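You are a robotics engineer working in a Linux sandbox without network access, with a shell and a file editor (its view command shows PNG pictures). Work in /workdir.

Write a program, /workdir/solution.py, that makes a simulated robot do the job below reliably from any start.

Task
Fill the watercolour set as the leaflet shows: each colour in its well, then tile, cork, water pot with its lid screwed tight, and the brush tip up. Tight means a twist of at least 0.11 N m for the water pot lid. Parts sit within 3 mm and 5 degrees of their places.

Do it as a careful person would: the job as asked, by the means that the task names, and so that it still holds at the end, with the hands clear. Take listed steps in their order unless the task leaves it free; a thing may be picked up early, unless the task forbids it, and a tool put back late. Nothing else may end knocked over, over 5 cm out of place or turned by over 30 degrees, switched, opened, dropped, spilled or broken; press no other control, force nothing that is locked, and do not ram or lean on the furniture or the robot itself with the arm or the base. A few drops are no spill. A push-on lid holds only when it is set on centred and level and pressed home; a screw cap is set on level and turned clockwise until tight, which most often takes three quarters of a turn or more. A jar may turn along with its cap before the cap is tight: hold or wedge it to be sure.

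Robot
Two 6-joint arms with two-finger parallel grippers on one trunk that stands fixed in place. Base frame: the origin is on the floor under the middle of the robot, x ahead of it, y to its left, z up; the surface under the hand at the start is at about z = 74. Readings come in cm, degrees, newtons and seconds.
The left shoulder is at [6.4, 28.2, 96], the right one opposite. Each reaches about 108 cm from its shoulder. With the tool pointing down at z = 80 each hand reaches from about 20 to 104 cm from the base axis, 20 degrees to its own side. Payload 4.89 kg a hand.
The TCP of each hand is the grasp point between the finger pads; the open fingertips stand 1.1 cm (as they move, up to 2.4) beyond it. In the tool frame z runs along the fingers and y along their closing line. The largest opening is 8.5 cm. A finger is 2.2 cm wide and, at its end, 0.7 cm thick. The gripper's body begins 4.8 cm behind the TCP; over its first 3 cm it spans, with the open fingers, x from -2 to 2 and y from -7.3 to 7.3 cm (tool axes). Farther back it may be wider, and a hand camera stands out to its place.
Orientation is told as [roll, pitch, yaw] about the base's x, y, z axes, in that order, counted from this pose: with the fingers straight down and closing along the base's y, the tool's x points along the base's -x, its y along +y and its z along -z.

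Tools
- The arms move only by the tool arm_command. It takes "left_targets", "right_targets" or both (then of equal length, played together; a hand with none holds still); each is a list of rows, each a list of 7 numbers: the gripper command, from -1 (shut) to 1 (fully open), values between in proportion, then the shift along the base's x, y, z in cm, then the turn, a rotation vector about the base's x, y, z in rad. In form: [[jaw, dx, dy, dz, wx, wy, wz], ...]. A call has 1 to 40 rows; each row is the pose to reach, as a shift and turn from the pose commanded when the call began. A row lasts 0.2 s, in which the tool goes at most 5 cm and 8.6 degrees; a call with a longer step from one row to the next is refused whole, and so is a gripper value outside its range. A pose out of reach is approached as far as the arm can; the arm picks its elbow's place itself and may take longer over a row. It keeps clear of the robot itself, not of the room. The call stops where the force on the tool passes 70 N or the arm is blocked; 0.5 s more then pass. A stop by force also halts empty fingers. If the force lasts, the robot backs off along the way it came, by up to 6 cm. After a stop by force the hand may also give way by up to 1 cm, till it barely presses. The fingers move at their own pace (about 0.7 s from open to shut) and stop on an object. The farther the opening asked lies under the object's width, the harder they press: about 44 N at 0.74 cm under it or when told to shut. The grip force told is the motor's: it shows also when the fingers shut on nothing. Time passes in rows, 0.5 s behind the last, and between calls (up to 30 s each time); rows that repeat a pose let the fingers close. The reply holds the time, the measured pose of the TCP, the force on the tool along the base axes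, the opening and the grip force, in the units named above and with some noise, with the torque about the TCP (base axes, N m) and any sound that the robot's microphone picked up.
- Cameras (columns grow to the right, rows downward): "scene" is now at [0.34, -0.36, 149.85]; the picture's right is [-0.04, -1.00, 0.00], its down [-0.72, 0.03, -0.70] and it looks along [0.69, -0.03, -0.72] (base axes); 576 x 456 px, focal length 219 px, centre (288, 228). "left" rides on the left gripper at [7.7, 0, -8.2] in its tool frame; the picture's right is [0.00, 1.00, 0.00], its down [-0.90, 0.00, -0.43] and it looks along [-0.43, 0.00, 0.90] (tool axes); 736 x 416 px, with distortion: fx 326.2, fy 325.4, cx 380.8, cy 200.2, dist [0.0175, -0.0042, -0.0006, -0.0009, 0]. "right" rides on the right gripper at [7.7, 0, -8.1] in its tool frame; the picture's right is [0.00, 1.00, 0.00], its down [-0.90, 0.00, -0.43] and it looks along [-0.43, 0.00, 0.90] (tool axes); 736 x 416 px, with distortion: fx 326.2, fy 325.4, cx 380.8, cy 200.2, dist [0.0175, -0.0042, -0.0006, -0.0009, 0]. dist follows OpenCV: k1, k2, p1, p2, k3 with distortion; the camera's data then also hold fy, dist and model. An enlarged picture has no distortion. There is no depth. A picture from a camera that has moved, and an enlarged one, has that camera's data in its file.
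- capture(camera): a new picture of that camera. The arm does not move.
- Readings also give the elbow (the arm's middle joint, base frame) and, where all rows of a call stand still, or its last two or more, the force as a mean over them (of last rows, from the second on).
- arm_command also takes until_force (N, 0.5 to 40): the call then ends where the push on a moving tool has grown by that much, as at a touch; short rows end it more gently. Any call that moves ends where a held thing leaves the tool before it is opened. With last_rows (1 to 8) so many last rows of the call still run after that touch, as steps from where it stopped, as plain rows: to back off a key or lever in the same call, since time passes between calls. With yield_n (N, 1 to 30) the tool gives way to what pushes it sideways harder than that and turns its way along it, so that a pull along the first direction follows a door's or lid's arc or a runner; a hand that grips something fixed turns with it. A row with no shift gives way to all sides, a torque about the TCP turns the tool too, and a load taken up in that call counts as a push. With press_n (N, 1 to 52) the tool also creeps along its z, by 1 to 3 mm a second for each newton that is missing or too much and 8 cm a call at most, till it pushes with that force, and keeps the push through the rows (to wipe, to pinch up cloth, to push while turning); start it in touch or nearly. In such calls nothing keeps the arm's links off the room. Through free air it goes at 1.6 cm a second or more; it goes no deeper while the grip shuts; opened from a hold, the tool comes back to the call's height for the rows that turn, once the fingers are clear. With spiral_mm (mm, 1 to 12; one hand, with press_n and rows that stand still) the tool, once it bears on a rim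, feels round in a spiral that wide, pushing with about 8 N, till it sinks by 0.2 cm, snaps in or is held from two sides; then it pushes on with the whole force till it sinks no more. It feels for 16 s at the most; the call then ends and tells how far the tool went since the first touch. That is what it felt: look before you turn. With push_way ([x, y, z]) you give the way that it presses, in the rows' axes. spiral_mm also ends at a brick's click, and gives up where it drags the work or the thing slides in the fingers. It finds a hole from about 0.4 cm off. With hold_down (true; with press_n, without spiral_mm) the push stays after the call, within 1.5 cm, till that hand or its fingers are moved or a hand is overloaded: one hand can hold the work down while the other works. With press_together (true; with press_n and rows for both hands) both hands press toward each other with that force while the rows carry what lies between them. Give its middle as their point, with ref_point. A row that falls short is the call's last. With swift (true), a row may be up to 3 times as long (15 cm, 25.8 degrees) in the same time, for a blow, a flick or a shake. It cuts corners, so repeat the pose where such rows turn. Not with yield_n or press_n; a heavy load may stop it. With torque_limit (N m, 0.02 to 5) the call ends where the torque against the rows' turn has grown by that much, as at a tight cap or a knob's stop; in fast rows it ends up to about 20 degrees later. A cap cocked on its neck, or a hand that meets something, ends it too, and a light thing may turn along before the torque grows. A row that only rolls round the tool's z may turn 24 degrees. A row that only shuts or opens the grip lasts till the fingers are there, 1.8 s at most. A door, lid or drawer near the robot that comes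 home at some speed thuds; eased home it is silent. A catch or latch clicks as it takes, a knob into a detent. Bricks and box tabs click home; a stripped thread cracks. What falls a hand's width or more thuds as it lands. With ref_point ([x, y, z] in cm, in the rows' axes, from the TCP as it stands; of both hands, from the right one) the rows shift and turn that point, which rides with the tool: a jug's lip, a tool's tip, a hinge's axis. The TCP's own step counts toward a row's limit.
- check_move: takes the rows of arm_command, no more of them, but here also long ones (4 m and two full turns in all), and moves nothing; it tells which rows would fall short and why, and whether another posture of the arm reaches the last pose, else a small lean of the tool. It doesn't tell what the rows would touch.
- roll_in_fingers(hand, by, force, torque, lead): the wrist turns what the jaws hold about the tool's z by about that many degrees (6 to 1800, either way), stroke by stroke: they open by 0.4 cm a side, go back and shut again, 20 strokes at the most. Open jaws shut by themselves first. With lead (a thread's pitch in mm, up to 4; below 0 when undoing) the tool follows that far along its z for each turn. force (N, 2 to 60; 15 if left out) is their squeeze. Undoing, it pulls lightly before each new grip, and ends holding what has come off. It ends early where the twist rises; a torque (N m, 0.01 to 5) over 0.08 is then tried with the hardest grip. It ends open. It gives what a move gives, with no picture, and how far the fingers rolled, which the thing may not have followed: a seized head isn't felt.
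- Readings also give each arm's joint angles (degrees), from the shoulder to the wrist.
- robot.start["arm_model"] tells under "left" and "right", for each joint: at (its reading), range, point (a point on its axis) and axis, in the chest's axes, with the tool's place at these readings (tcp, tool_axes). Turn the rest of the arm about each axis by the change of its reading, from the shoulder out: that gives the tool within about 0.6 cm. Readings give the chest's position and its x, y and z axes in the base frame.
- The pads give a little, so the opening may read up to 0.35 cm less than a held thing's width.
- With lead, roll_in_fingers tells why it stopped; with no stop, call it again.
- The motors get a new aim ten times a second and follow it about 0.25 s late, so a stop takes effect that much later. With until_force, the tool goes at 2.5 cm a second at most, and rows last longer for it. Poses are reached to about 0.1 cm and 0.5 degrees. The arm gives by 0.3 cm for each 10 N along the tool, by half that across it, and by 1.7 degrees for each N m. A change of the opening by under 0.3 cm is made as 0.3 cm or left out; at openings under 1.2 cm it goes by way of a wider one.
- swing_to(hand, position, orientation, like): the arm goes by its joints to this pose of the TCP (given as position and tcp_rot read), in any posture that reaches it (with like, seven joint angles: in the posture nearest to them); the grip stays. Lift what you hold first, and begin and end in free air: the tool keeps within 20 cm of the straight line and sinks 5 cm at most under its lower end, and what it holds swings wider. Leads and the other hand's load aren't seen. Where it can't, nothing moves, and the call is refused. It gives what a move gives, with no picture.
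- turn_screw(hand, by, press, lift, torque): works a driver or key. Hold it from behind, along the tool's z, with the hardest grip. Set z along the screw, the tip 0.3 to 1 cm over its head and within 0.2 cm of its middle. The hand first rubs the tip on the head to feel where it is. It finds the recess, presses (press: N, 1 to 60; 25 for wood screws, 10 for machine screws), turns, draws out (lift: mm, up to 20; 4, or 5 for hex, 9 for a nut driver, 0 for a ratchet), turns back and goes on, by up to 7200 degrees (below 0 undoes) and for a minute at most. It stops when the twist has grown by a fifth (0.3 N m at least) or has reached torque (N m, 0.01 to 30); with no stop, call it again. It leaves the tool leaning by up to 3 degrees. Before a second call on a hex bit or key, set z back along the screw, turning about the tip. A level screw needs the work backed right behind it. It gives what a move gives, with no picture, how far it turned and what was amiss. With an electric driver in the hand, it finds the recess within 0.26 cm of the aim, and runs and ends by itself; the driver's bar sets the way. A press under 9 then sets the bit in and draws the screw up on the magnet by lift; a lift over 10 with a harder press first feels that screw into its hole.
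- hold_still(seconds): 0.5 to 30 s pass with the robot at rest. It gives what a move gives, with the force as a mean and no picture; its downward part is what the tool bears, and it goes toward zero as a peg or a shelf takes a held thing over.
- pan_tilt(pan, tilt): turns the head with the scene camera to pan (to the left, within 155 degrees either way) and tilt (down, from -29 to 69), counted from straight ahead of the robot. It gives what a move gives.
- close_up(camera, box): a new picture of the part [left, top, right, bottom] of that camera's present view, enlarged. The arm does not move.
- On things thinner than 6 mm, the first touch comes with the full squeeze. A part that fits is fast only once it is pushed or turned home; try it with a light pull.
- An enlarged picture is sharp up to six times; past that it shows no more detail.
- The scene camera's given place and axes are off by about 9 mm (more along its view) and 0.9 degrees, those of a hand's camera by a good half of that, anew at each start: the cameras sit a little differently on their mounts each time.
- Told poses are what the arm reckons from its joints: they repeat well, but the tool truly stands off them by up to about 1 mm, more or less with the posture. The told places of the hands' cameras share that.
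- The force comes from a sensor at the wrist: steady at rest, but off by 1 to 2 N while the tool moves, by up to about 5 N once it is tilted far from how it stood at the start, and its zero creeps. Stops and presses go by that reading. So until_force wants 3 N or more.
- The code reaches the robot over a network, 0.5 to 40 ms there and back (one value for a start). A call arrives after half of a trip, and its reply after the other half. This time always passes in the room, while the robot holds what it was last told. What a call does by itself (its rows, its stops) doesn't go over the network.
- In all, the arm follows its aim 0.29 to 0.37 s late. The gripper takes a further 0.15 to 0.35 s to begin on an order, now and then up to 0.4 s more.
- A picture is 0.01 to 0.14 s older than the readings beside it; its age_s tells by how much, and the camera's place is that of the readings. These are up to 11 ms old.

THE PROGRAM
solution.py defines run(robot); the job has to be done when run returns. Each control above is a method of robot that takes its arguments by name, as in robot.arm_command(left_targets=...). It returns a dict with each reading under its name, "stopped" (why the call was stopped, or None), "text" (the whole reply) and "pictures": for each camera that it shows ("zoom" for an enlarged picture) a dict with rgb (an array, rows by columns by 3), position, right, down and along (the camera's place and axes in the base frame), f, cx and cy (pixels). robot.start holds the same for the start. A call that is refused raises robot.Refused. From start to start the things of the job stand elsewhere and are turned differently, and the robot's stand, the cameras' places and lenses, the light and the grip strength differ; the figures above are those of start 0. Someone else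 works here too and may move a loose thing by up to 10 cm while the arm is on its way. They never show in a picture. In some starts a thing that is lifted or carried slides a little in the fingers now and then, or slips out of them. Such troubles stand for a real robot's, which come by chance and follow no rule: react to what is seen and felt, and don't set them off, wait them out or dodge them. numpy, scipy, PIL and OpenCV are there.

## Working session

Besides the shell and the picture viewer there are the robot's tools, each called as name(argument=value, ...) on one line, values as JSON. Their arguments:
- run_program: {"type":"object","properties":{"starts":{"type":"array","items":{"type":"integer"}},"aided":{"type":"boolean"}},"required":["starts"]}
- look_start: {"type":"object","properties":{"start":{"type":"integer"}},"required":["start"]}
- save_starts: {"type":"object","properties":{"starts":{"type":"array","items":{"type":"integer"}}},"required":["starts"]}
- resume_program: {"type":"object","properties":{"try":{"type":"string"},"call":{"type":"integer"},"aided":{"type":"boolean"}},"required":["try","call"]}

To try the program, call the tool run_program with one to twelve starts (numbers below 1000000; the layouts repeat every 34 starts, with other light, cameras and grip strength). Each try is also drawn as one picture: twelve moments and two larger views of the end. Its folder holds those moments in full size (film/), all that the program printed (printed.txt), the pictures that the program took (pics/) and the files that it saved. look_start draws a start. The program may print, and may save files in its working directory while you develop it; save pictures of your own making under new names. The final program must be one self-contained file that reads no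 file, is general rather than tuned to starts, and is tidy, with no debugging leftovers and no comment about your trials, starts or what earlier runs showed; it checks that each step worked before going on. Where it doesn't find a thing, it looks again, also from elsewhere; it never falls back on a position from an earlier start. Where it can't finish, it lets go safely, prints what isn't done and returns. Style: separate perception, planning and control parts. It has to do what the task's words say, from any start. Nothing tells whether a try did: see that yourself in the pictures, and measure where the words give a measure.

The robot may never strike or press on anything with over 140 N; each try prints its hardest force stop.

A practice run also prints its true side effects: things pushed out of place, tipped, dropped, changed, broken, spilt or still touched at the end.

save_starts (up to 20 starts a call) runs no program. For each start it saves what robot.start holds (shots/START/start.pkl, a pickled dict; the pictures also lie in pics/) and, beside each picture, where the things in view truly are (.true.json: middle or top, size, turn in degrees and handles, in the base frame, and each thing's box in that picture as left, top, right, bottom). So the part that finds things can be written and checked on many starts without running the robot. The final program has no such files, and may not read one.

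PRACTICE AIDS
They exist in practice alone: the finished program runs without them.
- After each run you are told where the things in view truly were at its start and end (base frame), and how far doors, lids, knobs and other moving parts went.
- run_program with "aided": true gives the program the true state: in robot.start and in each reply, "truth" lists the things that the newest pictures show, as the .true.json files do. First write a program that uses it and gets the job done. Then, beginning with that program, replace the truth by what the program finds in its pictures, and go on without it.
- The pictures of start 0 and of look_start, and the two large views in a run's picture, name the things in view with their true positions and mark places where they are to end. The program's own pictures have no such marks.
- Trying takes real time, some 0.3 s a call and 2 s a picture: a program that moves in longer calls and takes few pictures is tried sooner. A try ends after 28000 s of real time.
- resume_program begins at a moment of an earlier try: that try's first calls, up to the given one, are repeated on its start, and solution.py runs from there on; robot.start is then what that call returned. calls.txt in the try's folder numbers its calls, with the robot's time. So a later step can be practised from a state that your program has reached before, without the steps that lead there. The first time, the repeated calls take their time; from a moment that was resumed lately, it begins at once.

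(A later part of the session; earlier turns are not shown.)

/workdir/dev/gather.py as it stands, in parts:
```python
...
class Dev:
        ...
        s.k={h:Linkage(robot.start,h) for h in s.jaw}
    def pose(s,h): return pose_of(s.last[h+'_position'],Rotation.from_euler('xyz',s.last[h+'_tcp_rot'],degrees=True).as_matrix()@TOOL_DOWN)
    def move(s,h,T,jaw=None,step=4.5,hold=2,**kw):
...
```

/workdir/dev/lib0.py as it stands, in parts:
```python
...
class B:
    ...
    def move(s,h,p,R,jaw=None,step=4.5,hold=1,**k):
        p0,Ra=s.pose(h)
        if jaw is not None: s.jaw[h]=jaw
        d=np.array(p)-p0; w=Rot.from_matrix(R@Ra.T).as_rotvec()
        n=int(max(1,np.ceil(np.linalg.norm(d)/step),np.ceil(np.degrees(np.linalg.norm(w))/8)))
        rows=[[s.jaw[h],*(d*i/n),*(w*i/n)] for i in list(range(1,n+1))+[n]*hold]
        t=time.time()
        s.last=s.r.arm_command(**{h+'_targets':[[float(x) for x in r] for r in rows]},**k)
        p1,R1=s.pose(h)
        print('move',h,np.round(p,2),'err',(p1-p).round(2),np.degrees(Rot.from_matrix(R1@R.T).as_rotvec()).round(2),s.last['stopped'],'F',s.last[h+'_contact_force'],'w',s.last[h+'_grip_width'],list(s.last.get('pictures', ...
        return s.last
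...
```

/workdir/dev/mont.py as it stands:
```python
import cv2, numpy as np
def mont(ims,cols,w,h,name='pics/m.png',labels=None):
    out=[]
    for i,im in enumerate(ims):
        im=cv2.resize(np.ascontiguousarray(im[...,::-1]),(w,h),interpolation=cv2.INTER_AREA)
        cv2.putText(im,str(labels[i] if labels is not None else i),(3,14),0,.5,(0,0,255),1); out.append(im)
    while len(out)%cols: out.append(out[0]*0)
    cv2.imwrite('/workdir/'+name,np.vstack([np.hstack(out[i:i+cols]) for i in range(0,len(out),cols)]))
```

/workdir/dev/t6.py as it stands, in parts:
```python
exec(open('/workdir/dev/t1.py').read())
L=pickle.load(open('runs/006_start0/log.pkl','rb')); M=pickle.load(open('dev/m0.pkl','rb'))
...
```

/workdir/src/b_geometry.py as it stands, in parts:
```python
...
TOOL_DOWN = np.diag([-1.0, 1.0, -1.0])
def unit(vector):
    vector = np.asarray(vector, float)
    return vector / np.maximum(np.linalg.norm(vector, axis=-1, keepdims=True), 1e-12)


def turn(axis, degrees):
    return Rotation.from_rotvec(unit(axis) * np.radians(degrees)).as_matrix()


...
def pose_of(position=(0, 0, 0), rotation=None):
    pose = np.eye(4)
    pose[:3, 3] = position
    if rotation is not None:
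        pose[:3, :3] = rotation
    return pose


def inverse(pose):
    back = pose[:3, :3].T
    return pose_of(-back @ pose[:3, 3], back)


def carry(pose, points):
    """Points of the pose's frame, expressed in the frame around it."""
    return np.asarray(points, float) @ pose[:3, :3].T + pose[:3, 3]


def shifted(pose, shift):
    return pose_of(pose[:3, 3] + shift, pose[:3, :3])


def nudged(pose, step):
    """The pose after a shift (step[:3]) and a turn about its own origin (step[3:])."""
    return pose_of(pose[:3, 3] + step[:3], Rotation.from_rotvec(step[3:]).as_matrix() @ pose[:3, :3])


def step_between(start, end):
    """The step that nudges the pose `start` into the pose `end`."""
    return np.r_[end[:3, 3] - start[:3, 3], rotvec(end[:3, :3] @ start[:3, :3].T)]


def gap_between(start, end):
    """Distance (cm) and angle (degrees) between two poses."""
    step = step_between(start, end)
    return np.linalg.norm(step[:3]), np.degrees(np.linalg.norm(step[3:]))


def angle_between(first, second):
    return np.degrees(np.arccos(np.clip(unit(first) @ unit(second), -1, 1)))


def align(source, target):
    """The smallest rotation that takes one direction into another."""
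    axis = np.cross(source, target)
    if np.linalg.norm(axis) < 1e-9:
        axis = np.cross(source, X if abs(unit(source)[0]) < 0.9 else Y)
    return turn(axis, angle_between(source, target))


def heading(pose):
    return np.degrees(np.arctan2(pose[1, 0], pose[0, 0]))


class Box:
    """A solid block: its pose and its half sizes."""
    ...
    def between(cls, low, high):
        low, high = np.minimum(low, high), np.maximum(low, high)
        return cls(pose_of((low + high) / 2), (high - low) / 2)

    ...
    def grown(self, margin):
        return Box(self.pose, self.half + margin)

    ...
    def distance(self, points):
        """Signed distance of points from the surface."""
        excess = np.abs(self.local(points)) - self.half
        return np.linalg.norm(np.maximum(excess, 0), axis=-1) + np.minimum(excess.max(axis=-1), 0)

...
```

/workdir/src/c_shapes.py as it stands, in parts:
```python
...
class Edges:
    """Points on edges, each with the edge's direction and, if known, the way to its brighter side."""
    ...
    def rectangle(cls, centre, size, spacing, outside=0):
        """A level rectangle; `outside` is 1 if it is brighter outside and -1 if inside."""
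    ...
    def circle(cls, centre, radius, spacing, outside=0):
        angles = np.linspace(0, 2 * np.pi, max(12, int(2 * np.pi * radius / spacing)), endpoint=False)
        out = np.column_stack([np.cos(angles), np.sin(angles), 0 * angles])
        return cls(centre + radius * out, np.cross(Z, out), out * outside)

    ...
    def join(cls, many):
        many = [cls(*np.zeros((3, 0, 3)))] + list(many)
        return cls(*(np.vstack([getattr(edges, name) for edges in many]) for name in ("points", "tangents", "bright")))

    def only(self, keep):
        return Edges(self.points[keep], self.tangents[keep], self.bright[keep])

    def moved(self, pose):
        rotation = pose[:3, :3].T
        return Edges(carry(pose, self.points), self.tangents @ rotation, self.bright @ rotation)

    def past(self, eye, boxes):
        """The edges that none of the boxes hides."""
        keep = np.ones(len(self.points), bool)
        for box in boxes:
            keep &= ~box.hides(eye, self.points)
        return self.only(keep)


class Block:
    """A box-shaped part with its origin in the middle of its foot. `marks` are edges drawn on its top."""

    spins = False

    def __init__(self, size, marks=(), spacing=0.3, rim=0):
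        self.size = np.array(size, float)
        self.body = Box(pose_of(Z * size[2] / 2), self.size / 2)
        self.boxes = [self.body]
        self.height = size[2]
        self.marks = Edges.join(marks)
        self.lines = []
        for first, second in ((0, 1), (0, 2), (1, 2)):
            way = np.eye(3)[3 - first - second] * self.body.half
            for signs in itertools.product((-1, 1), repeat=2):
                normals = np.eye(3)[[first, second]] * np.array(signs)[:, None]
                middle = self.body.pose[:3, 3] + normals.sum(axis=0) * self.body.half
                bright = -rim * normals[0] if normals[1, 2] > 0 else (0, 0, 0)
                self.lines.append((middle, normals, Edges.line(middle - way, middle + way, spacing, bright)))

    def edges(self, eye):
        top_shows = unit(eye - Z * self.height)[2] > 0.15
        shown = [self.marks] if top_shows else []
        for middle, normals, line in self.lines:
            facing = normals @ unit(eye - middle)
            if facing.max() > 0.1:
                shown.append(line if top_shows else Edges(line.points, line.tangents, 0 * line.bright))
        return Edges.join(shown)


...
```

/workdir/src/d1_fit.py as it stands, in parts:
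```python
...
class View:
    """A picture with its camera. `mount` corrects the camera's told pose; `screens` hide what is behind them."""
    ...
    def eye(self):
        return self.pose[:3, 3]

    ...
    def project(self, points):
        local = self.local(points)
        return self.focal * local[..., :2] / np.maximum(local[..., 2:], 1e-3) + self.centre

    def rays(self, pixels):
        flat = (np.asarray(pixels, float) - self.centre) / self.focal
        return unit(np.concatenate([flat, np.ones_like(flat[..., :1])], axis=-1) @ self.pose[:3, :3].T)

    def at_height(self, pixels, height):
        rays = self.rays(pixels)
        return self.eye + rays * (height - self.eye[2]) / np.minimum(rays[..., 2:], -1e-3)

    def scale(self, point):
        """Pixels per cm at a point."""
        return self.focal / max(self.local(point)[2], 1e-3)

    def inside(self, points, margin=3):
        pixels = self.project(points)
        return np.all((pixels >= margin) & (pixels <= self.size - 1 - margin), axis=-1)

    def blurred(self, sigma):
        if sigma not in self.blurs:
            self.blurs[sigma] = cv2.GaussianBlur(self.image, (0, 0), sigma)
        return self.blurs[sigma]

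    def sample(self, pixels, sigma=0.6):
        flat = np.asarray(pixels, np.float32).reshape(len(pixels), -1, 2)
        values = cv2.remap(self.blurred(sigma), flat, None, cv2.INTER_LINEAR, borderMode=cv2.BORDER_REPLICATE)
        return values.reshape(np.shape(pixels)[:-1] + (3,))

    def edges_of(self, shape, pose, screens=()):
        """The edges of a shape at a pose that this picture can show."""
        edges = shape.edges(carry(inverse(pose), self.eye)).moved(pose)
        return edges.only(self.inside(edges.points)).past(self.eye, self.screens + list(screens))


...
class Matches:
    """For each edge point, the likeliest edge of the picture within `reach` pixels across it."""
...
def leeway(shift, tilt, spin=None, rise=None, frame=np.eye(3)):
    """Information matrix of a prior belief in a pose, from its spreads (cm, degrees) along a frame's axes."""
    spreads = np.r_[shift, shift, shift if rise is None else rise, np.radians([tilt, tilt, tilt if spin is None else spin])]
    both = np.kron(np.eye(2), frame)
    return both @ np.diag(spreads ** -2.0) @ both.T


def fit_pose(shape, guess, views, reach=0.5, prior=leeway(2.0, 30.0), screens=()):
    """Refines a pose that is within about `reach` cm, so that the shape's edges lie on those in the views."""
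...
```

View /workdir/pics/m.png

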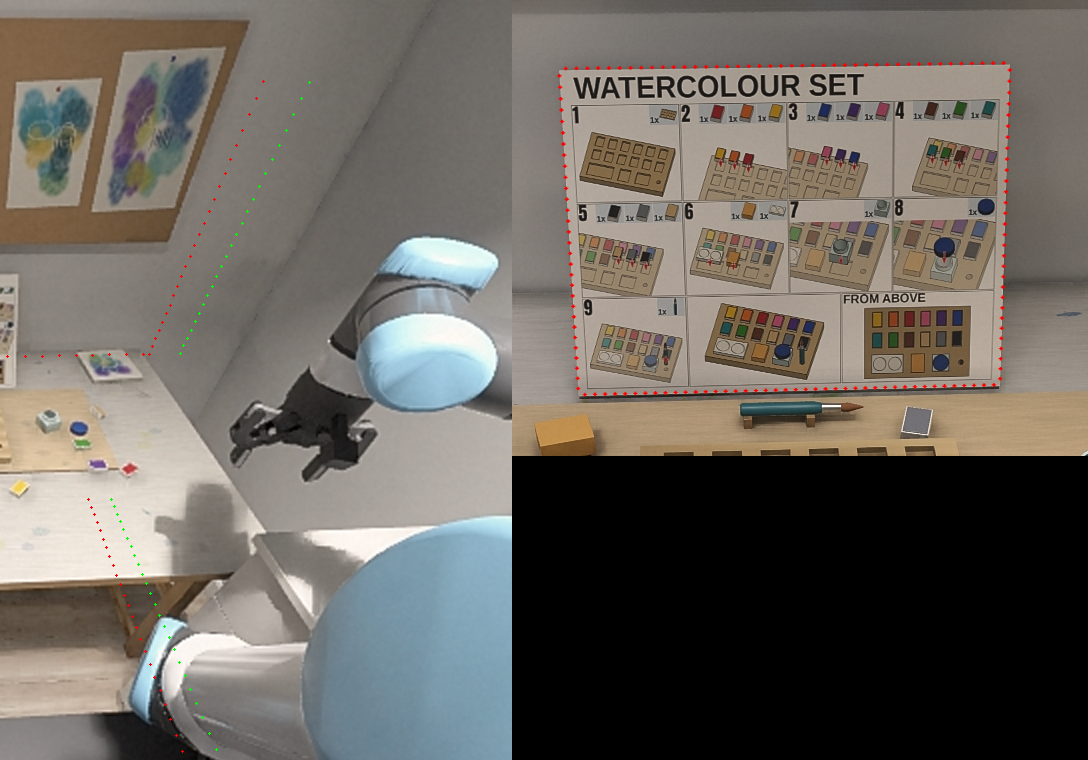

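```bash
cd /workdir; df -h . | tail -1
cat > src/a_head.py <<'EOF'
"""Fills the watercolour set as its leaflet shows.

Perception fits edge models of the parts to pictures: the head camera finds them, the hand cameras
measure them. Planning picks an arm and a grip for each part, with a stop on the table where a part has to be
turned over or handed to the other arm. Control carries the part to its well, lines it up by sight, lowers it
by touch and checks that it sits.
"""

import itertools

import cv2
import numpy as np
from scipy.optimize import least_squares, linear_sum_assignment
from scipy.spatial.transform import Rotation

# --------------------------------------------------------------------------------------
# The job. The holder's frame has x toward its back row and y to the left; lengths are in cm.
# --------------------------------------------------------------------------------------

PAN_ROWS = {6.4: ("yellow", "orange", "red", "pink", "purple", "blue"),
            0.8: ("teal", "green", "brown", "beige", "grey", "black")}
PLACES = {colour: (x, 11.0 - 4.4 * column) for x, row in PAN_ROWS.items() for column, colour in enumerate(row)}
PLACES.update(tile=(-5.6, 8.2), cork=(-5.6, -0.2), pot=(-5.6, -6.6), brush=(-5.6, -12.2))
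STEPS = ("red", "orange", "yellow", "blue", "purple", "pink", "brown", "green", "teal", "black", "grey", "beige",
         "tile", "cork", "pot", "lid", "brush")

# Each paint as it shows beside the white of its pan.
PAINTS = {"yellow": (1.05, 0.88, 0.22), "orange": (1.02, 0.56, 0.20), "red": (0.82, 0.16, 0.18),
          "pink": (1.02, 0.55, 0.73), "purple": (0.46, 0.22, 0.63), "blue": (0.18, 0.29, 0.73),
          "teal": (0.14, 0.62, 0.66), "green": (0.30, 0.65, 0.22), "brown": (0.50, 0.28, 0.19),
          "beige": (0.92, 0.78, 0.55), "grey": (0.57, 0.58, 0.63), "black": (0.16, 0.16, 0.17)}

TABLE_HEIGHT = 74.0
BOARD_SIZE = (31.0, 80.0, 0.95)
HOLDER_SIZE = (19.0, 29.0, 2.15)
WELL_DEPTH = 0.6
HOLE_DEPTH = 1.6
LID_TWIST = 0.11
EOF
python3 - <<'EOF'
s=open('src/c_shapes.py').read()
s=s[:s.index('class Block:')]+'''class Face:
    """A flat patch of a shape that shows in one even colour: its frame (z outward) and its size."""

    def __init__(self, centre, normal, first_axis, size, oval=False):
        self.frame = pose_of(centre, np.column_stack([first_axis, np.cross(normal, first_axis), normal]))
        self.size, self.oval = np.array(size, float), oval

    def spots(self):
        """Points well inside the patch."""
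        grid = np.array(list(itertools.product((-0.3, -0.15, 0, 0.15, 0.3), repeat=2))) * self.size
        return carry(self.frame, np.column_stack([grid, np.zeros(len(grid))]))


class Block:
    """A box-shaped part with its origin in the middle of its foot. `marks` are edges drawn on its top."""

    folds = 2

    def __init__(self, size, marks=(), bright_top=False):
        self.size = np.array(size, float)
        self.body = Box(pose_of(Z * size[2] / 2), self.size / 2)
        self.boxes = [self.body]
        self.height = size[2]
        self.marks = Edges.join(marks)
        middle = Z * size[2] / 2
        self.faces = [Face(2 * middle, Z, X, size[:2]), Face(0 * middle, -Z, X, size[:2]),
                      Face(middle + X * size[0] / 2, X, Y, size[1:]), Face(middle + Y * size[1] / 2, Y, X, size[::2])]
        self.lines = []
        for first, second in ((0, 1), (0, 2), (1, 2)):
            way = np.eye(3)[3 - first - second] * self.body.half
            for signs in itertools.product((-1, 1), repeat=2):
                normals = np.eye(3)[[first, second]] * np.array(signs)[:, None]
                centre = middle + normals.sum(axis=0) * self.body.half
                bright = -normals[0] * (bright_top and normals[1, 2] > 0)
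                self.lines.append((centre, normals, Edges.line(centre - way, centre + way, 0.3, bright)))

    def edges(self, eye):
        rise = unit(eye - Z * self.size[2])[2]
        shown = [self.marks] if rise > 0.15 else []
        for centre, normals, line in self.lines:
            if (normals @ unit(eye - centre)).max() > 0.1:
                shown.append(line if rise > 0.6 else Edges(line.points, line.tangents, 0 * line.bright))
        return Edges.join(shown)


class Pan(Block):
    """A white box with a slightly raised cake of paint."""

    def __init__(self, size, cake):
        super().__init__(size, bright_top=True)
        self.height = size[2] + cake[2]
        self.cake = Box(pose_of(Z * (size[2] + cake[2] / 2)), np.array(cake) / 2)
        self.boxes = [Box(pose_of(Z * self.height / 2), (size[0] / 2, size[1] / 2, self.height / 2))]
        self.faces[0] = Face(Z * self.height, Z, X, cake[:2])
        self.rim = Edges.rectangle(Z * size[2], (self.size[:2] + cake[:2]) / 2, 0.2)
        self.cake_sides = []
        for axis, sign in itertools.product((0, 1), (-1, 1)):
            out, way = np.eye(3)[axis] * sign, np.eye(3)[1 - axis] * cake[1 - axis] / 2
            foot, top = out * cake[axis] / 2 + Z * size[2], out * (cake[axis] / 2 - 0.03) + Z * self.height
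            self.cake_sides.append((out, foot, Edges.line(foot - way, foot + way, 0.25, out - Z, trim=0.2),
                                    Edges.line(top - way, top + way, 0.25, out + Z, trim=0.2)))

    def edges(self, eye):
        rise = unit(eye - Z * self.height)[2]
        shown = [super().edges(eye).past(eye, [self.cake])]
        for out, foot, foot_line, top_line in self.cake_sides:
            facing = unit(eye - foot) @ out
            if rise > 0:
                shown.append(foot_line if facing > -0.15 else top_line)
        return Edges.join(shown)


class Round:
    """A part turned about its z axis. `profile` lists (z, radius); `rims` are the entries that show as circles."""

    folds = 24

    def __init__(self, profile, rims):
        self.profile = np.array(profile, float)
        self.height, width = self.profile[-1, 0], 2 * self.profile[0, 1]
        self.size = np.array([width, width, self.height])
        self.body = Box(pose_of(Z * self.height / 2), self.size / 2)
        self.rims = [(index, Edges.circle(Z * self.profile[index, 0], self.profile[index, 1], 0.25)) for index in rims]
        self.boxes = [Box(pose_of(Z * (z0 + z1) / 2, turn(Z, angle)), (0.97 * max(r0, r1), 0.42 * max(r0, r1), (z1 - z0) / 2))
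                      for (z0, r0), (z1, r1) in zip(self.profile, self.profile[1:]) for angle in (0, 45, 90, 135)]
        self.faces = [Face(Z * self.height, Z, X, (width, width), oval=True)]

    def edges(self, eye):
        shown = []
        for index, rim in self.rims:
            sight = unit(eye - rim.points)
            facing = (sight * np.cross(rim.tangents, Z)).sum(axis=1) > 0.25
            if index in (0, len(self.profile) - 1):
                facing |= sight[:, 2] * (1 if index else -1) > 0.2
            shown.append(rim.only(facing))
        azimuth, away = np.arctan2(eye[1], eye[0]), np.hypot(eye[0], eye[1])
        for (z0, r0), (z1, r1) in zip(self.profile, self.profile[1:]):
            cosine = (r0 + (r1 - r0) * (eye[2] - z0) / (z1 - z0)) / max(away, 1e-6)
            if abs(cosine) < 0.8:
                for angle in azimuth + np.array([-1, 1]) * np.arccos(cosine):
                    out = np.array([np.cos(angle), np.sin(angle), 0.0])
                    shown.append(Edges.line(r0 * out + z0 * Z, r1 * out + z1 * Z, 0.25))
        return Edges.join(shown)


class Pot(Block):
    """A square block with a round, open neck."""

    folds = 4

    def __init__(self, size, height, neck_radius, mouth_radius):
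        super().__init__(size)
        self.neck = Round([(size[2], neck_radius), (height, neck_radius)], rims=[1])
        self.mouth = Edges.circle(Z * height, mouth_radius, 0.25, outside=1)
        self.boxes = [self.body] + self.neck.boxes
        self.height = height
        self.faces = [self.faces[2], Face(Z * height, Z, X, (2 * mouth_radius,) * 2, oval=True)]

    def edges(self, eye):
        body = super().edges(eye).past(eye, self.neck.boxes)
        neck = self.neck.edges(eye).past(eye, [self.body.grown(-0.05)])
        return Edges.join([body, neck] + ([self.mouth] if unit(eye - Z * self.height)[2] > 0.2 else []))


class Slab:
    """A flat thing with its origin in the middle of its top, marks on it, and parts that ride on it."""

    def __init__(self, size, marks=(), riders=()):
        self.size = size
        self.body = Box(pose_of(-Z * size[2] / 2), np.array(size) / 2)
        self.marks, self.riders = list(marks), list(riders)
        self.own = Edges.join([Edges.rectangle(np.zeros(3), size, 0.7)] + self.marks)

    def bearing(self, riders):
        return Slab(self.size, self.marks, riders)

    def edges(self, eye):
        covers = [[box.moved(pose) for box in shape.boxes] for shape, pose in self.riders]
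        shown = [self.own.past(eye, [box.grown(0.25) for boxes in covers for box in boxes])]
        for shape, pose in self.riders:
            edges = shape.edges(carry(inverse(pose), eye)).moved(pose)
            shown.append(edges.only(edges.points[:, 2] > 0.5))
        return Edges.join(shown)


PAN = Pan((3.97, 2.57, 1.38), cake=(3.72, 2.32, 0.13))
TILE = Block((4.98, 8.58, 1.58), [Edges.circle(np.array([0, y, 1.58]), 1.78, 0.4) for y in (-2.09, 2.09)])
CORK = Block((4.97, 3.56, 2.17))
POT = Pot((4.6, 4.6, 2.95), height=4.05, neck_radius=1.8, mouth_radius=1.54)
LID = Round([(0, 2.135), (1.36, 2.135)], rims=[0, 1])
BRUSH = Round([(0, 0.64), (6.93, 0.64), (7.66, 0.49), (9.46, 0.4), (10.2, 0.44), (11.88, 0.03)], rims=[0, 2, 3])
SHAPES = {**dict.fromkeys(PAINTS, PAN), "tile": TILE, "cork": CORK, "pot": POT, "lid": LID, "brush": BRUSH}

BOARD = Slab(BOARD_SIZE)
HOLDER = Slab(HOLDER_SIZE,
              [Edges.circle(np.r_[place, 0], 0.69, 0.15, outside=1) if name == "brush" else
               Edges.rectangle(np.r_[place, 0], SHAPES[name].size[:2] + 0.16, 0.4, outside=1)
               for name, place in PLACES.items()])


def likenesses(shape, pose):
    """All poses in which the shape looks and fits the same."""
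    return [pose @ pose_of(rotation=turn(Z, 360 * fold / shape.folds)) for fold in range(shape.folds)]


def nearest_likeness(shape, pose, other):
    """The likeness of a pose that is turned least from another pose."""
    if isinstance(shape, Round):
        return pose_of(pose[:3, 3], align(other[:3, 2], pose[:3, 2]) @ other[:3, :3])
    return min(likenesses(shape, pose), key=lambda like: gap_between(like, other)[1])


def middle_of(shape, pose):
    return carry(pose, shape.body.pose[:3, 3])


def sag_of(shape, rotation):
    """How far a shape's lowest point lies under its middle."""
    if isinstance(shape, Round):
        return abs(rotation[2, 2]) * shape.body.half[2] + np.hypot(*rotation[2, :2]) * shape.body.half[0]
    return np.abs(rotation[2]) @ shape.body.half
'''
open('src/c_shapes.py','w').write(s)
EOF
cat > src/d2_detect.py <<'EOF'

# --------------------------------------------------------------------------------------
# Perception: finding things with no guess, naming the paints, calibrating the cameras
# --------------------------------------------------------------------------------------

def plan_view(view, centre, half, resolution):
    """The picture laid onto the level plane through `centre`; rows run along x and columns along y."""
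    xs, ys = (centre[axis] + np.arange(-half[axis], half[axis], 1 / resolution) for axis in (0, 1))
    points = np.stack([*np.meshgrid(xs, ys, indexing="ij"), np.full((len(xs), len(ys)), centre[2])], axis=-1)
    return view.sample(view.project(points)), view.inside(points), points


def find_slab(view, slab, centre, half, headings):
    """The best level pose of a slab whose middle is within `half` of `centre`, by a sweep over places and headings."""
    radius = np.ceil(np.hypot(*slab.size[:2]) / 2) + 4
    image, seen, points = plan_view(view, centre, np.add(half, radius), 5)
    rows, columns = (cv2.Sobel(image, -1, *order) / 8 for order in ((0, 1), (1, 0)))
    energy = (rows ** 2 + columns ** 2).sum(axis=2) + (0.03 * (0.15 + image.mean(axis=2))) ** 2
    field = np.dstack([(rows ** 2 - columns ** 2).sum(axis=2), 2 * (rows * columns).sum(axis=2)]) * (seen / energy)[..., None]
    field = np.ascontiguousarray(cv2.GaussianBlur(field.astype(np.float32), (0, 0), 1.5)[::2, ::2])
    side, peaks = int(5 * radius), []
    for angle in headings:
        pose = pose_of(centre, turn(Z, angle))
        edges = slab.edges(carry(inverse(pose), view.eye)).moved(pose)
        flat = view.eye + (edges.points - view.eye) * ((centre[2] - view.eye[2]) / (edges.points[:, 2:] - view.eye[2]))
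        cells = np.clip(np.round((flat - centre + radius)[:, :2] * 2.5).astype(int), 0, side - 1)
        east, north = edges.tangents[:, 0], edges.tangents[:, 1]
        template = np.zeros((side, side, 2), np.float32)
        np.add.at(template, tuple(cells.T), np.column_stack([north ** 2 - east ** 2, -2 * east * north]))
        _, score, _, (column, row) = cv2.minMaxLoc(cv2.matchTemplate(field, template, cv2.TM_CCORR))
        peaks.append((score, pose_of(points[2 * row, 2 * column] + (radius, radius, 0), pose[:3, :3])))
    peaks.sort(key=lambda peak: -peak[0])
    prior = leeway(1.5, 1.0, spin=4.0, rise=1.0)
    return max((fit_pose(slab, pose, [view], 0.7, prior) for _, pose in peaks[:5]), key=lambda fit: fit.support)


def parallelogram(outline):
    """Centre and side vectors of the parallelogram around an outline, and the share of it that the outline fills."""
    moments = cv2.moments(outline)
    spread = np.array([[moments["mu20"], moments["mu11"]], [moments["mu11"], moments["mu02"]]]) / moments["m00"]
    stretch = np.linalg.cholesky(spread + 0.05 * np.eye(2))
    corners = cv2.boxPoints(cv2.minAreaRect((outline[:, 0] @ np.linalg.inv(stretch).T).astype(np.float32))) @ stretch.T
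    sides = np.array([corners[1] - corners[0], corners[3] - corners[0]])
    return corners.mean(axis=0), sides, moments["m00"] / abs(np.linalg.det(sides))


def even_patches(view, ground):
    """Patches of even colour and of a part's size: (middle pixel, side vectors in pixels, fill, point near the ground)."""
    middle = view.at_height(view.size / 2, TABLE_HEIGHT)
    shrink = min(1.0, 18 / view.scale(middle))
    image = cv2.GaussianBlur(cv2.resize(view.image, None, fx=shrink, fy=shrink, interpolation=cv2.INTER_AREA), (0, 0), 0.7)
    slope = np.sqrt(sum((cv2.Sobel(image, -1, *order) ** 2).sum(axis=2) for order in ((0, 1), (1, 0)))) / 8
    slope /= 0.15 + image.mean(axis=2)
    patches = []
    for level in (0.08, 0.05, 0.03, 0.018, 0.011):
        even = cv2.morphologyEx((slope < level).astype(np.uint8), cv2.MORPH_OPEN, np.ones((3, 3), np.uint8))
        outlines, nesting = cv2.findContours(even, cv2.RETR_CCOMP, cv2.CHAIN_APPROX_SIMPLE)
        for outline, links in zip(outlines, nesting[0] if outlines else ()):
            area = cv2.contourArea(outline)
            if links[3] >= 0 or not 50 < area < 40000 or area < 0.75 * cv2.contourArea(cv2.convexHull(outline)):
                continue
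            centre, sides, fill = parallelogram(cv2.convexHull(outline))
            widths = abs(np.linalg.det(sides)) / np.linalg.norm(sides[::-1], axis=1)
            centre, sides = (centre + 0.5) / shrink - 0.5, sides * (1 + 3.2 / widths)[:, None] / shrink
            point = view.at_height(centre, TABLE_HEIGHT + 2.0)
            near = 1.5 / shrink
            known = any(np.abs(centre - other[0]).max() < near and
                        abs(abs(np.linalg.det(sides) / np.linalg.det(other[1])) - 1) < 0.15 for other in patches)
            if not known and ground(point) is not None:
                patches.append((centre, sides, fill, point))
    return patches


def standing_on_ground(view, shape, pose, ground):
    """The pose slid along the line of sight till the shape rests on the ground."""
    for _ in range(2):
        middle = middle_of(shape, pose)
        floor = ground(middle)
        if floor is None:
            return None
        pose = shifted(pose, view.at_height(view.project(middle), floor + sag_of(shape, pose[:3, :3])) - middle)
    return pose


def poses_for_patch(view, shape, patch, ground):
    """Resting poses of a shape in which one of its faces would show as the patch."""
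    centre, sides, fill, point = patch
    ray = view.rays(centre)
    rim = view.rays(centre + np.vstack([sides, -sides]) / 2)
    rim *= np.linalg.norm(point - view.eye) / (rim @ ray)[:, None]
    spans = rim[:2] - rim[2:]
    for face, order, sign in itertools.product(shape.faces, ((0, 1), (1, 0)), (1, -1)):
        if (fill > 0.9 or order[0]) if face.oval else fill < 0.8:
            continue
        flat = (spans[list(order)] / face.size[:, None]).T
        _, scales, ways = np.linalg.svd(flat)
        if not 0.82 < scales[0] < 1.16 or scales[1] < 0.25 * scales[0]:
            continue
        axes = flat / scales[0] + sign * np.sqrt(1 - (scales[1] / scales[0]) ** 2) * np.outer(ray, ways[1])
        axes[:, 1] *= -np.sign(np.cross(*axes.T) @ ray)
        frame = pose_of(point, np.column_stack([axes, np.cross(*axes.T)]))
        upright = abs(face.frame[2, 2]) > 0.5
        spins = (0, 22, 45, 68) if face.oval and shape is POT else (0,) if upright else (0, 180)
        for spin in spins:
            pose = frame @ pose_of(rotation=turn(Z, spin)) @ inverse(face.frame)
            lying = np.abs(pose[2, :3]).max() > 0.96 and not isinstance(shape, Round) and shape is not CORK
            if pose[2, 2] > 0.79 or lying or (shape is CORK and np.abs(pose[2, :2]).max() > 0.96):
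                pose = standing_on_ground(view, shape, pose, ground)
                if pose is not None:
                    yield pose


def poses_for_brush(view, ground):
    """Lying poses of the brush along long teal patches."""
    red, green, blue = view.blurred(1.0).transpose(2, 0, 1)
    teal = (np.minimum(green, blue) > 1.35 * red + 0.02) & (green > 0.7 * blue)
    teal = cv2.morphologyEx(teal.astype(np.uint8), cv2.MORPH_CLOSE, np.ones((5, 5), np.uint8))
    for outline in cv2.findContours(teal, cv2.RETR_EXTERNAL, cv2.CHAIN_APPROX_NONE)[0]:
        floor = ground(view.at_height(outline[:, 0].mean(axis=0), TABLE_HEIGHT + 2.0))
        if len(outline) < 30 or floor is None:
            continue
        points = view.at_height(outline[:, 0], floor + 1.0)
        centre = points.mean(axis=0)
        way = np.linalg.svd(points - centre, full_matrices=False)[2][0]
        along = (points - centre) @ way
        if 5.5 < np.ptp(along) < 10.5:
            for sign in (1, -1):
                butt = centre + way * (along.max() + along.min()) / 2 - sign * way * BRUSH.profile[2, 0] / 2
                yield pose_of(butt, align(Z, sign * way))


def face_colour(view, face, pose):
    """The colour of a face, or None if the picture doesn't show it."""
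    spots = carry(pose, face.spots())
    spots = Edges(spots, spots, spots).only(view.inside(spots)).past(view.eye, view.screens).points
    if len(spots) < 10 or unit(view.eye - spots[0]) @ (pose @ face.frame)[:3, 2] < 0.2:
        return None
    return np.median(view.sample(view.project(spots), 1.0), axis=0)


def colours_agree(view, shape, pose):
    """Whether the picture shows the shape's own colours at that pose."""
    if shape is BRUSH:
        return True
    for like in likenesses(shape, pose)[:4]:
        for face in shape.faces:
            colour = face_colour(view, face, like)
            if colour is None or (shape is PAN and face is shape.faces[0]):
                continue
            red, green, blue = colour + 0.02
            side = (like @ face.frame)[2, 2] < 0.7
            if shape is LID:
                agrees = blue > 1.25 * red and blue > 1.15 * green
            elif shape is CORK:
                agrees = red > 1.5 * blue and red > 1.05 * green
            elif shape is POT:
                agrees = red < (1.3 if side else 1.12) * green and 0.6 * green < blue < 1.3 * green
            else:
                agrees = max(red, green, blue) < (1.9 if side else 1.35) * min(red, green, blue)
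            if not agrees:
                return False
    return True


class Sighting:
    """A shape seen at a pose, and how well the picture bears that out."""

    def __init__(self, shape, fit):
        self.shape, self.pose, self.support = shape, fit.pose, fit.support
        self.middle = middle_of(shape, fit.pose)
        self.score = fit.support + 0.08 * (fit.pose[2, 2] > 0.75 or shape is BRUSH)


def overlap(first, second):
    """Whether two things (with shape and pose) would stand in one another."""
    return any(one.shape.body.moved(one.pose).distance(middle_of(other.shape, other.pose)) < 0.5
               for one, other in ((first, second), (second, first)))


def detect(view, shapes, ground, screens=()):
    """The parts that a picture shows. `ground` gives the height under a point, or None outside the workplace."""
    patches = even_patches(view, ground)
    sightings = []
    for shape in shapes:
        guesses = poses_for_brush(view, ground) if shape is BRUSH else (
            pose for patch in patches for pose in poses_for_patch(view, shape, patch, ground))
        for guess in guesses:
            if not colours_agree(view, shape, guess) or rough_support(view, shape, guess) < 0.55:
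                continue
            fit = fit_pose(shape, guess, [view], 0.35, leeway(0.7, 6.0, spin=10.0, rise=0.3), screens)
            whole = view.inside(shape.body.moved(fit.pose).corners(), margin=-10).all()
            if fit.support > 0.55 and whole and colours_agree(view, shape, fit.pose):
                sightings.append(Sighting(shape, fit))
    kept = []
    for sighting in sorted(sightings, key=lambda sighting: -sighting.score):
        if not any(overlap(sighting, other) for other in kept):
            kept.append(sighting)
    return kept


def rough_support(view, shape, pose):
    """The share of a shape's edge points that have an edge of the picture somewhere near."""
    edges = view.edges_of(shape, pose)
    if len(edges.points) < 20:
        return 0.0
    return Matches(view, edges, max(2.0, 0.3 * view.scale(edges.points[0]))).weights.mean()


def paint_of(view, pose, white=None):
    """A pan's paint colour as a share of white (by default that of its own rim), or None if it doesn't show."""
    colour = face_colour(view, PAN.faces[0], pose)
    if colour is None:
        return None
    if white is None:
        rim = PAN.rim.moved(pose)
        rim = rim.only(view.inside(rim.points)).past(view.eye, view.screens + [PAN.cake.moved(pose)])
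        if len(rim.points) < 10:
            return None
        whites = view.sample(view.project(rim.points))
        order = np.argsort(whites.sum(axis=1))
        white = whites[order[len(order) // 2:]].mean(axis=0)
    return colour / np.maximum(white, 0.05)


def paint_misfits(colour, gain_spread):
    """For each paint, how badly it explains a colour, allowing for the light's strength and for glare."""
    gains = np.exp(np.linspace(-3, 3, 25) * gain_spread)[:, None, None, None]
    glares = np.linspace(0, 0.55, 12)[:, None, None]
    shown = gains * (np.array(list(PAINTS.values())) ** 2.2 + glares ** 2.2) ** (1 / 2.2)
    misfit = (((shown - colour) / 0.05) ** 2).sum(axis=-1)
    misfit += (np.log(gains[..., 0]) / gain_spread) ** 2 + (glares[..., 0] / 0.2) ** 2
    return misfit.min(axis=(0, 1))


def find_clutter(view, board, white):
    """Boxes around big coloured things that lie on the table beside the board, such as a cloth."""
    centre = board[:3, 3] * (1, 1, 0) + Z * (TABLE_HEIGHT + 1.0)
    image, seen, points = plan_view(view, centre, (18, 64), 2)
    image = image / white
    beside = np.abs(carry(inverse(board), points)[..., 1]) > BOARD_SIZE[1] / 2 + 1
    coloured = (image.max(axis=2) > 1.7 * image.min(axis=2) + 0.05) & seen & beside
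    coloured = cv2.morphologyEx(coloured.astype(np.uint8), cv2.MORPH_OPEN, np.ones((9, 9), np.uint8))
    boxes = []
    for outline in cv2.findContours(coloured, cv2.RETR_EXTERNAL, cv2.CHAIN_APPROX_SIMPLE)[0]:
        if cv2.contourArea(outline) > 250:
            border = points[outline[:, 0, 1], outline[:, 0, 0]]
            boxes.append(Box.between(border.min(axis=0) + (2, 2, -1), border.max(axis=0) + (-2, -2, 5)))
    return boxes


def calibrate(views, fits, guess):
    """The holder's pose and each camera's mount, from fits of the holder made with the cameras' told poses."""
    cameras = sorted({view.camera for view in views})
    weights = [np.linalg.cholesky(np.linalg.inv(np.linalg.inv(fit.information) + np.linalg.inv(leeway(0.04, 0.06)))).T
               for fit in fits]
    spreads = [np.repeat([0.9, 0.016] if camera == "scene" else [0.5, 0.009], 3) for camera in cameras]

    def unpack(values):
        mounts = {camera: nudged(np.eye(4), step) for camera, step in zip(cameras, values[4:].reshape(-1, 6))}
        return nudged(guess, np.r_[values[:3], 0, 0, values[3]]), mounts

    def errors(values):
        holder, mounts = unpack(values)
        seen = [weight @ step_between(fit.pose, view.told @ inverse(mounts[view.camera]) @ inverse(view.told) @ holder)
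                for view, fit, weight in zip(views, fits, weights)]
        return np.r_[np.concatenate(seen), values[4:] / np.concatenate(spreads)]

    return unpack(least_squares(errors, np.zeros(4 + 6 * len(cameras)), loss="soft_l1", f_scale=2.0, x_scale="jac").x)
EOF
cat > dev/t1.py <<'EOF'
import sys,pickle,time; sys.path.insert(0,'/workdir/dev')
from mont import *
for f in ('src/a_head.py','src/b_geometry.py','src/c_shapes.py','src/d1_fit.py','src/d2_detect.py'): exec(compile(open('/workdir/'+f).read(),f,'exec'))
def tip(w): return np.sqrt(5.75**2-(w/2-.57)**2)-3.3
def fingers(w):
    t=tip(w); o=[]
    for s in (-1,1):
        o+=[Box.between((-1.2,s*(w/2-.1),t+.1),(1.2,s*(w/2+1.5),t-4)),Box.between((-2,s*(w/2-.3),t-3.6),(2,s*(w/2+3.5),-9))]
    return o
def toolpose(st,h): return pose_of(st[h+'_position'],Rotation.from_euler('xyz',st[h+'_tcp_rot'],degrees=True).as_matrix()@TOOL_DOWN)
def mkview(l,mounts={}):
    h=l['cam']; sc=[]
    if h!='scene': sc=[b.moved(toolpose(l['state'],h)) for b in fingers(l['state'][h+'_grip_width'])]
    return View(l['pic'],h,mounts.get(h,np.eye(4)),sc)
def draw(view,shape,pose,im=None,col=(255,0,0),screens=()):
    if im is None: im=(view.image*255).astype(np.uint8)
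    for p in view.project(view.edges_of(shape,pose,screens).points): cv2.circle(im,(int(p[0]*8),int(p[1]*8)),6,col,-1,cv2.LINE_AA,3)
    return im
NAMES={id(v):k for k,v in dict(pan=PAN,tile=TILE,cork=CORK,pot=POT,lid=LID,brush=BRUSH).items()}
EOF
cat > dev/t7.py <<'EOF'
exec(open('/workdir/dev/t1.py').read())
L=pickle.load(open('runs/006_start0/log.pkl','rb')); M=pickle.load(open('dev/m0.pkl','rb'))
t=time.time(); v=mkview(L[5]); f=find_slab(v,HOLDER,np.array([72,-10,77.1]),(25,35),range(0,360,3)); print(f.pose[:3,3],heading(f.pose),f.support,time.time()-t)
t=time.time(); f=find_slab(v,BOARD,np.array([80,-7,75.]),(15,15),np.arange(-30,30,1.5)); print(f.pose[:3,3],heading(f.pose),f.support,time.time()-t)
def ground(p):
    x,y=p[0]-79.6,p[1]+7
    if not(-38<x<24 and abs(y)<56) or (x>20.5 and abs(y)<22): return None
    return 77.1 if abs(x)<9.5 and abs(y)<14.5 else 74.95 if -12<x<19 and abs(y)<40 else 74.
for i in (1,2,3,7,23,26,29,31,41,44,47,15):
    v=mkview(L[i],M); t=time.time(); S=detect(v,[PAN,TILE,CORK,POT,LID,BRUSH],ground); print(i,len(even_patches(v,ground)),round(time.time()-t,1))
    for s in S:
        c=paint_of(v,s.pose) if s.shape is PAN else None
        print('   ',NAMES[id(s.shape)],s.middle.round(1),round(angle_between(s.pose[:3,2],Z)),round(s.support,2),'' if c is None else (c.round(2),list(PAINTS)[paint_misfits(c,.15).argmin()]))
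print([(b.pose[:3,3],b.half) for b in find_clutter(mkview(L[5],M),pose_of([83.1,-7,75]),np.array([.7,.7,.7]))])
EOF
python3 dev/t7.py
```

```text
/dev/vda        252G  1.6G   80G   2% /
[79.73522093 -6.30322626 76.36847472] 0.8222060163932317 0.9423628449440002 0.4714787006378174
[82.0584093  -6.80979841 75.22327305] 0.970080514261211 0.8024053573608398 0.24261760711669922
1 81 0.7
    lid [ 81.  -40.8  75.6] 0 0.96 
    pot [ 82.8 -33.1  76.5] 0 0.96 
    pan [ 87.3 -47.7  75.4] 23 0.95 (array([0.94, 0.86, 0.69], dtype=float32), 'beige')
    pan [ 62.4 -22.   74.8] 1 0.89 (array([1.01, 0.88, 0.22], dtype=float32), 'yellow')
    pan [ 74.7 -39.7  75.8] 6 0.85 (array([0.33, 0.69, 0.27], dtype=float32), 'green')
    pan [ 67.8 -41.3  75.7] 3 0.84 (array([0.47, 0.29, 0.69], dtype=float32), 'purple')
    pan [ 66.9 -48.8  74.7] 1 0.83 (array([0.82, 0.2 , 0.23], dtype=float32), 'red')
    pan [ 92.5 -18.4  75.7] 1 0.82 (array([0.58, 0.6 , 0.67], dtype=float32), 'grey')
    tile [103.3 -54.6  75.3] 177 0.68 
    cork [ 77.9 -18.8  79.5] 39 0.57 
    pan [ 96.2 -19.6  76.6] 95 0.56 
2 131 1.0
    cork [91.4 14.6 76.2] 0 0.96 
    pan [81.8 13.5 75.7] 1 0.9 (array([0.18, 0.62, 0.68], dtype=float32), 'teal')
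    pan [ 62.4 -22.1  74.8] 2 0.85 (array([1.01, 0.88, 0.23], dtype=float32), 'yellow')
    brush [95.3 -7.9 76.1] 89 0.82 
    pan [ 92.6 -18.4  75.7] 1 0.79 (array([0.58, 0.61, 0.67], dtype=float32), 'grey')
    cork [ 83.  -14.5  79.7] 38 0.67 
    cork [79.   3.7 80. ] 88 0.74 
    pan [56.7  3.  76.2] 83 0.7 (array([0.99, 0.56, 0.76], dtype=float32), 'pink')
    pan [ 77.2 -13.1  78.3] 21 0.56 (array([0.93, 0.92, 0.89], dtype=float32), 'grey')
    cork [74.2  6.3 79.8] 95 0.6 
    cork [70.8  6.3 80. ] 85 0.58 
    cork [73.5 -4.3 80. ] 89 0.55 
3 105 0.7
    cork [91.5 14.6 76.1] 0 0.98 
    pan [56.5  3.1 74.7] 3 0.97 (array([0.99, 0.56, 0.76], dtype=float32), 'pink')
    pan [81.8 13.5 75.7] 1 0.89 (array([0.18, 0.62, 0.68], dtype=float32), 'teal')
    tile [91.7 26.  75.8] 0 0.86 
    pan [80.7 35.3 74.8] 5 0.86 (array([0.57, 0.37, 0.26], dtype=float32), 'brown')
    pan [78.4 27.1 75.8] 2 0.85 (array([0.22, 0.21, 0.22], dtype=float32), 'black')
    pan [66.2 18.2 75.4] 16 0.83 (array([0.37, 0.46, 0.8 ], dtype=float32), 'blue')
    pan [70.1 35.3 74.7] 3 0.75 (array([0.98, 0.58, 0.25], dtype=float32), 'orange')
7 158 1.0
    pot [ 82.8 -33.1  76.5] 0 0.92 
    cork [91.7 14.7 76. ] 1 0.91 
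    lid [ 81.  -40.7  75.7] 1 0.9 
    pan [ 92.6 -18.5  75.7] 175 0.9 
    brush [94.9 -7.8 76.5] 87 0.78 
    pan [81.9 13.5 75.7] 1 0.73 (array([0.27, 0.71, 0.79], dtype=float32), 'teal')
    tile [91.7 25.9 75.9] 0 0.7 
23 22 0.2
    pot [ 82.9 -33.2  76.4] 0 0.95 
    lid [ 81.  -40.8  75.6] 1 0.95 
26 25 0.1
    lid [ 81.  -40.8  75.6] 1 0.98 
29 16 0.1
    pan [ 87.3 -47.6  75.6] 22 0.95 (array([0.84, 0.72, 0.56], dtype=float32), 'beige')
31 22 0.1
    pan [ 87.8 -47.7  75.2] 21 0.94 (array([0.88, 0.77, 0.59], dtype=float32), 'beige')
41 26 0.2
    tile [91.8 26.1 75.8] 0 0.89 
44 26 0.1
    cork [91.8 14.6 76. ] 2 0.94 
47 11 0.1
    pan [66.1 18.1 75.4] 14 1.0 (array([0.32, 0.4 , 0.74], dtype=float32), 'blue')
15 33 0.1
    brush [95.  -7.9 76.4] 89 0.94 
[(array([80.35, 45.75, 77.  ]), array([6.25, 3.75, 3.  ]))]
```

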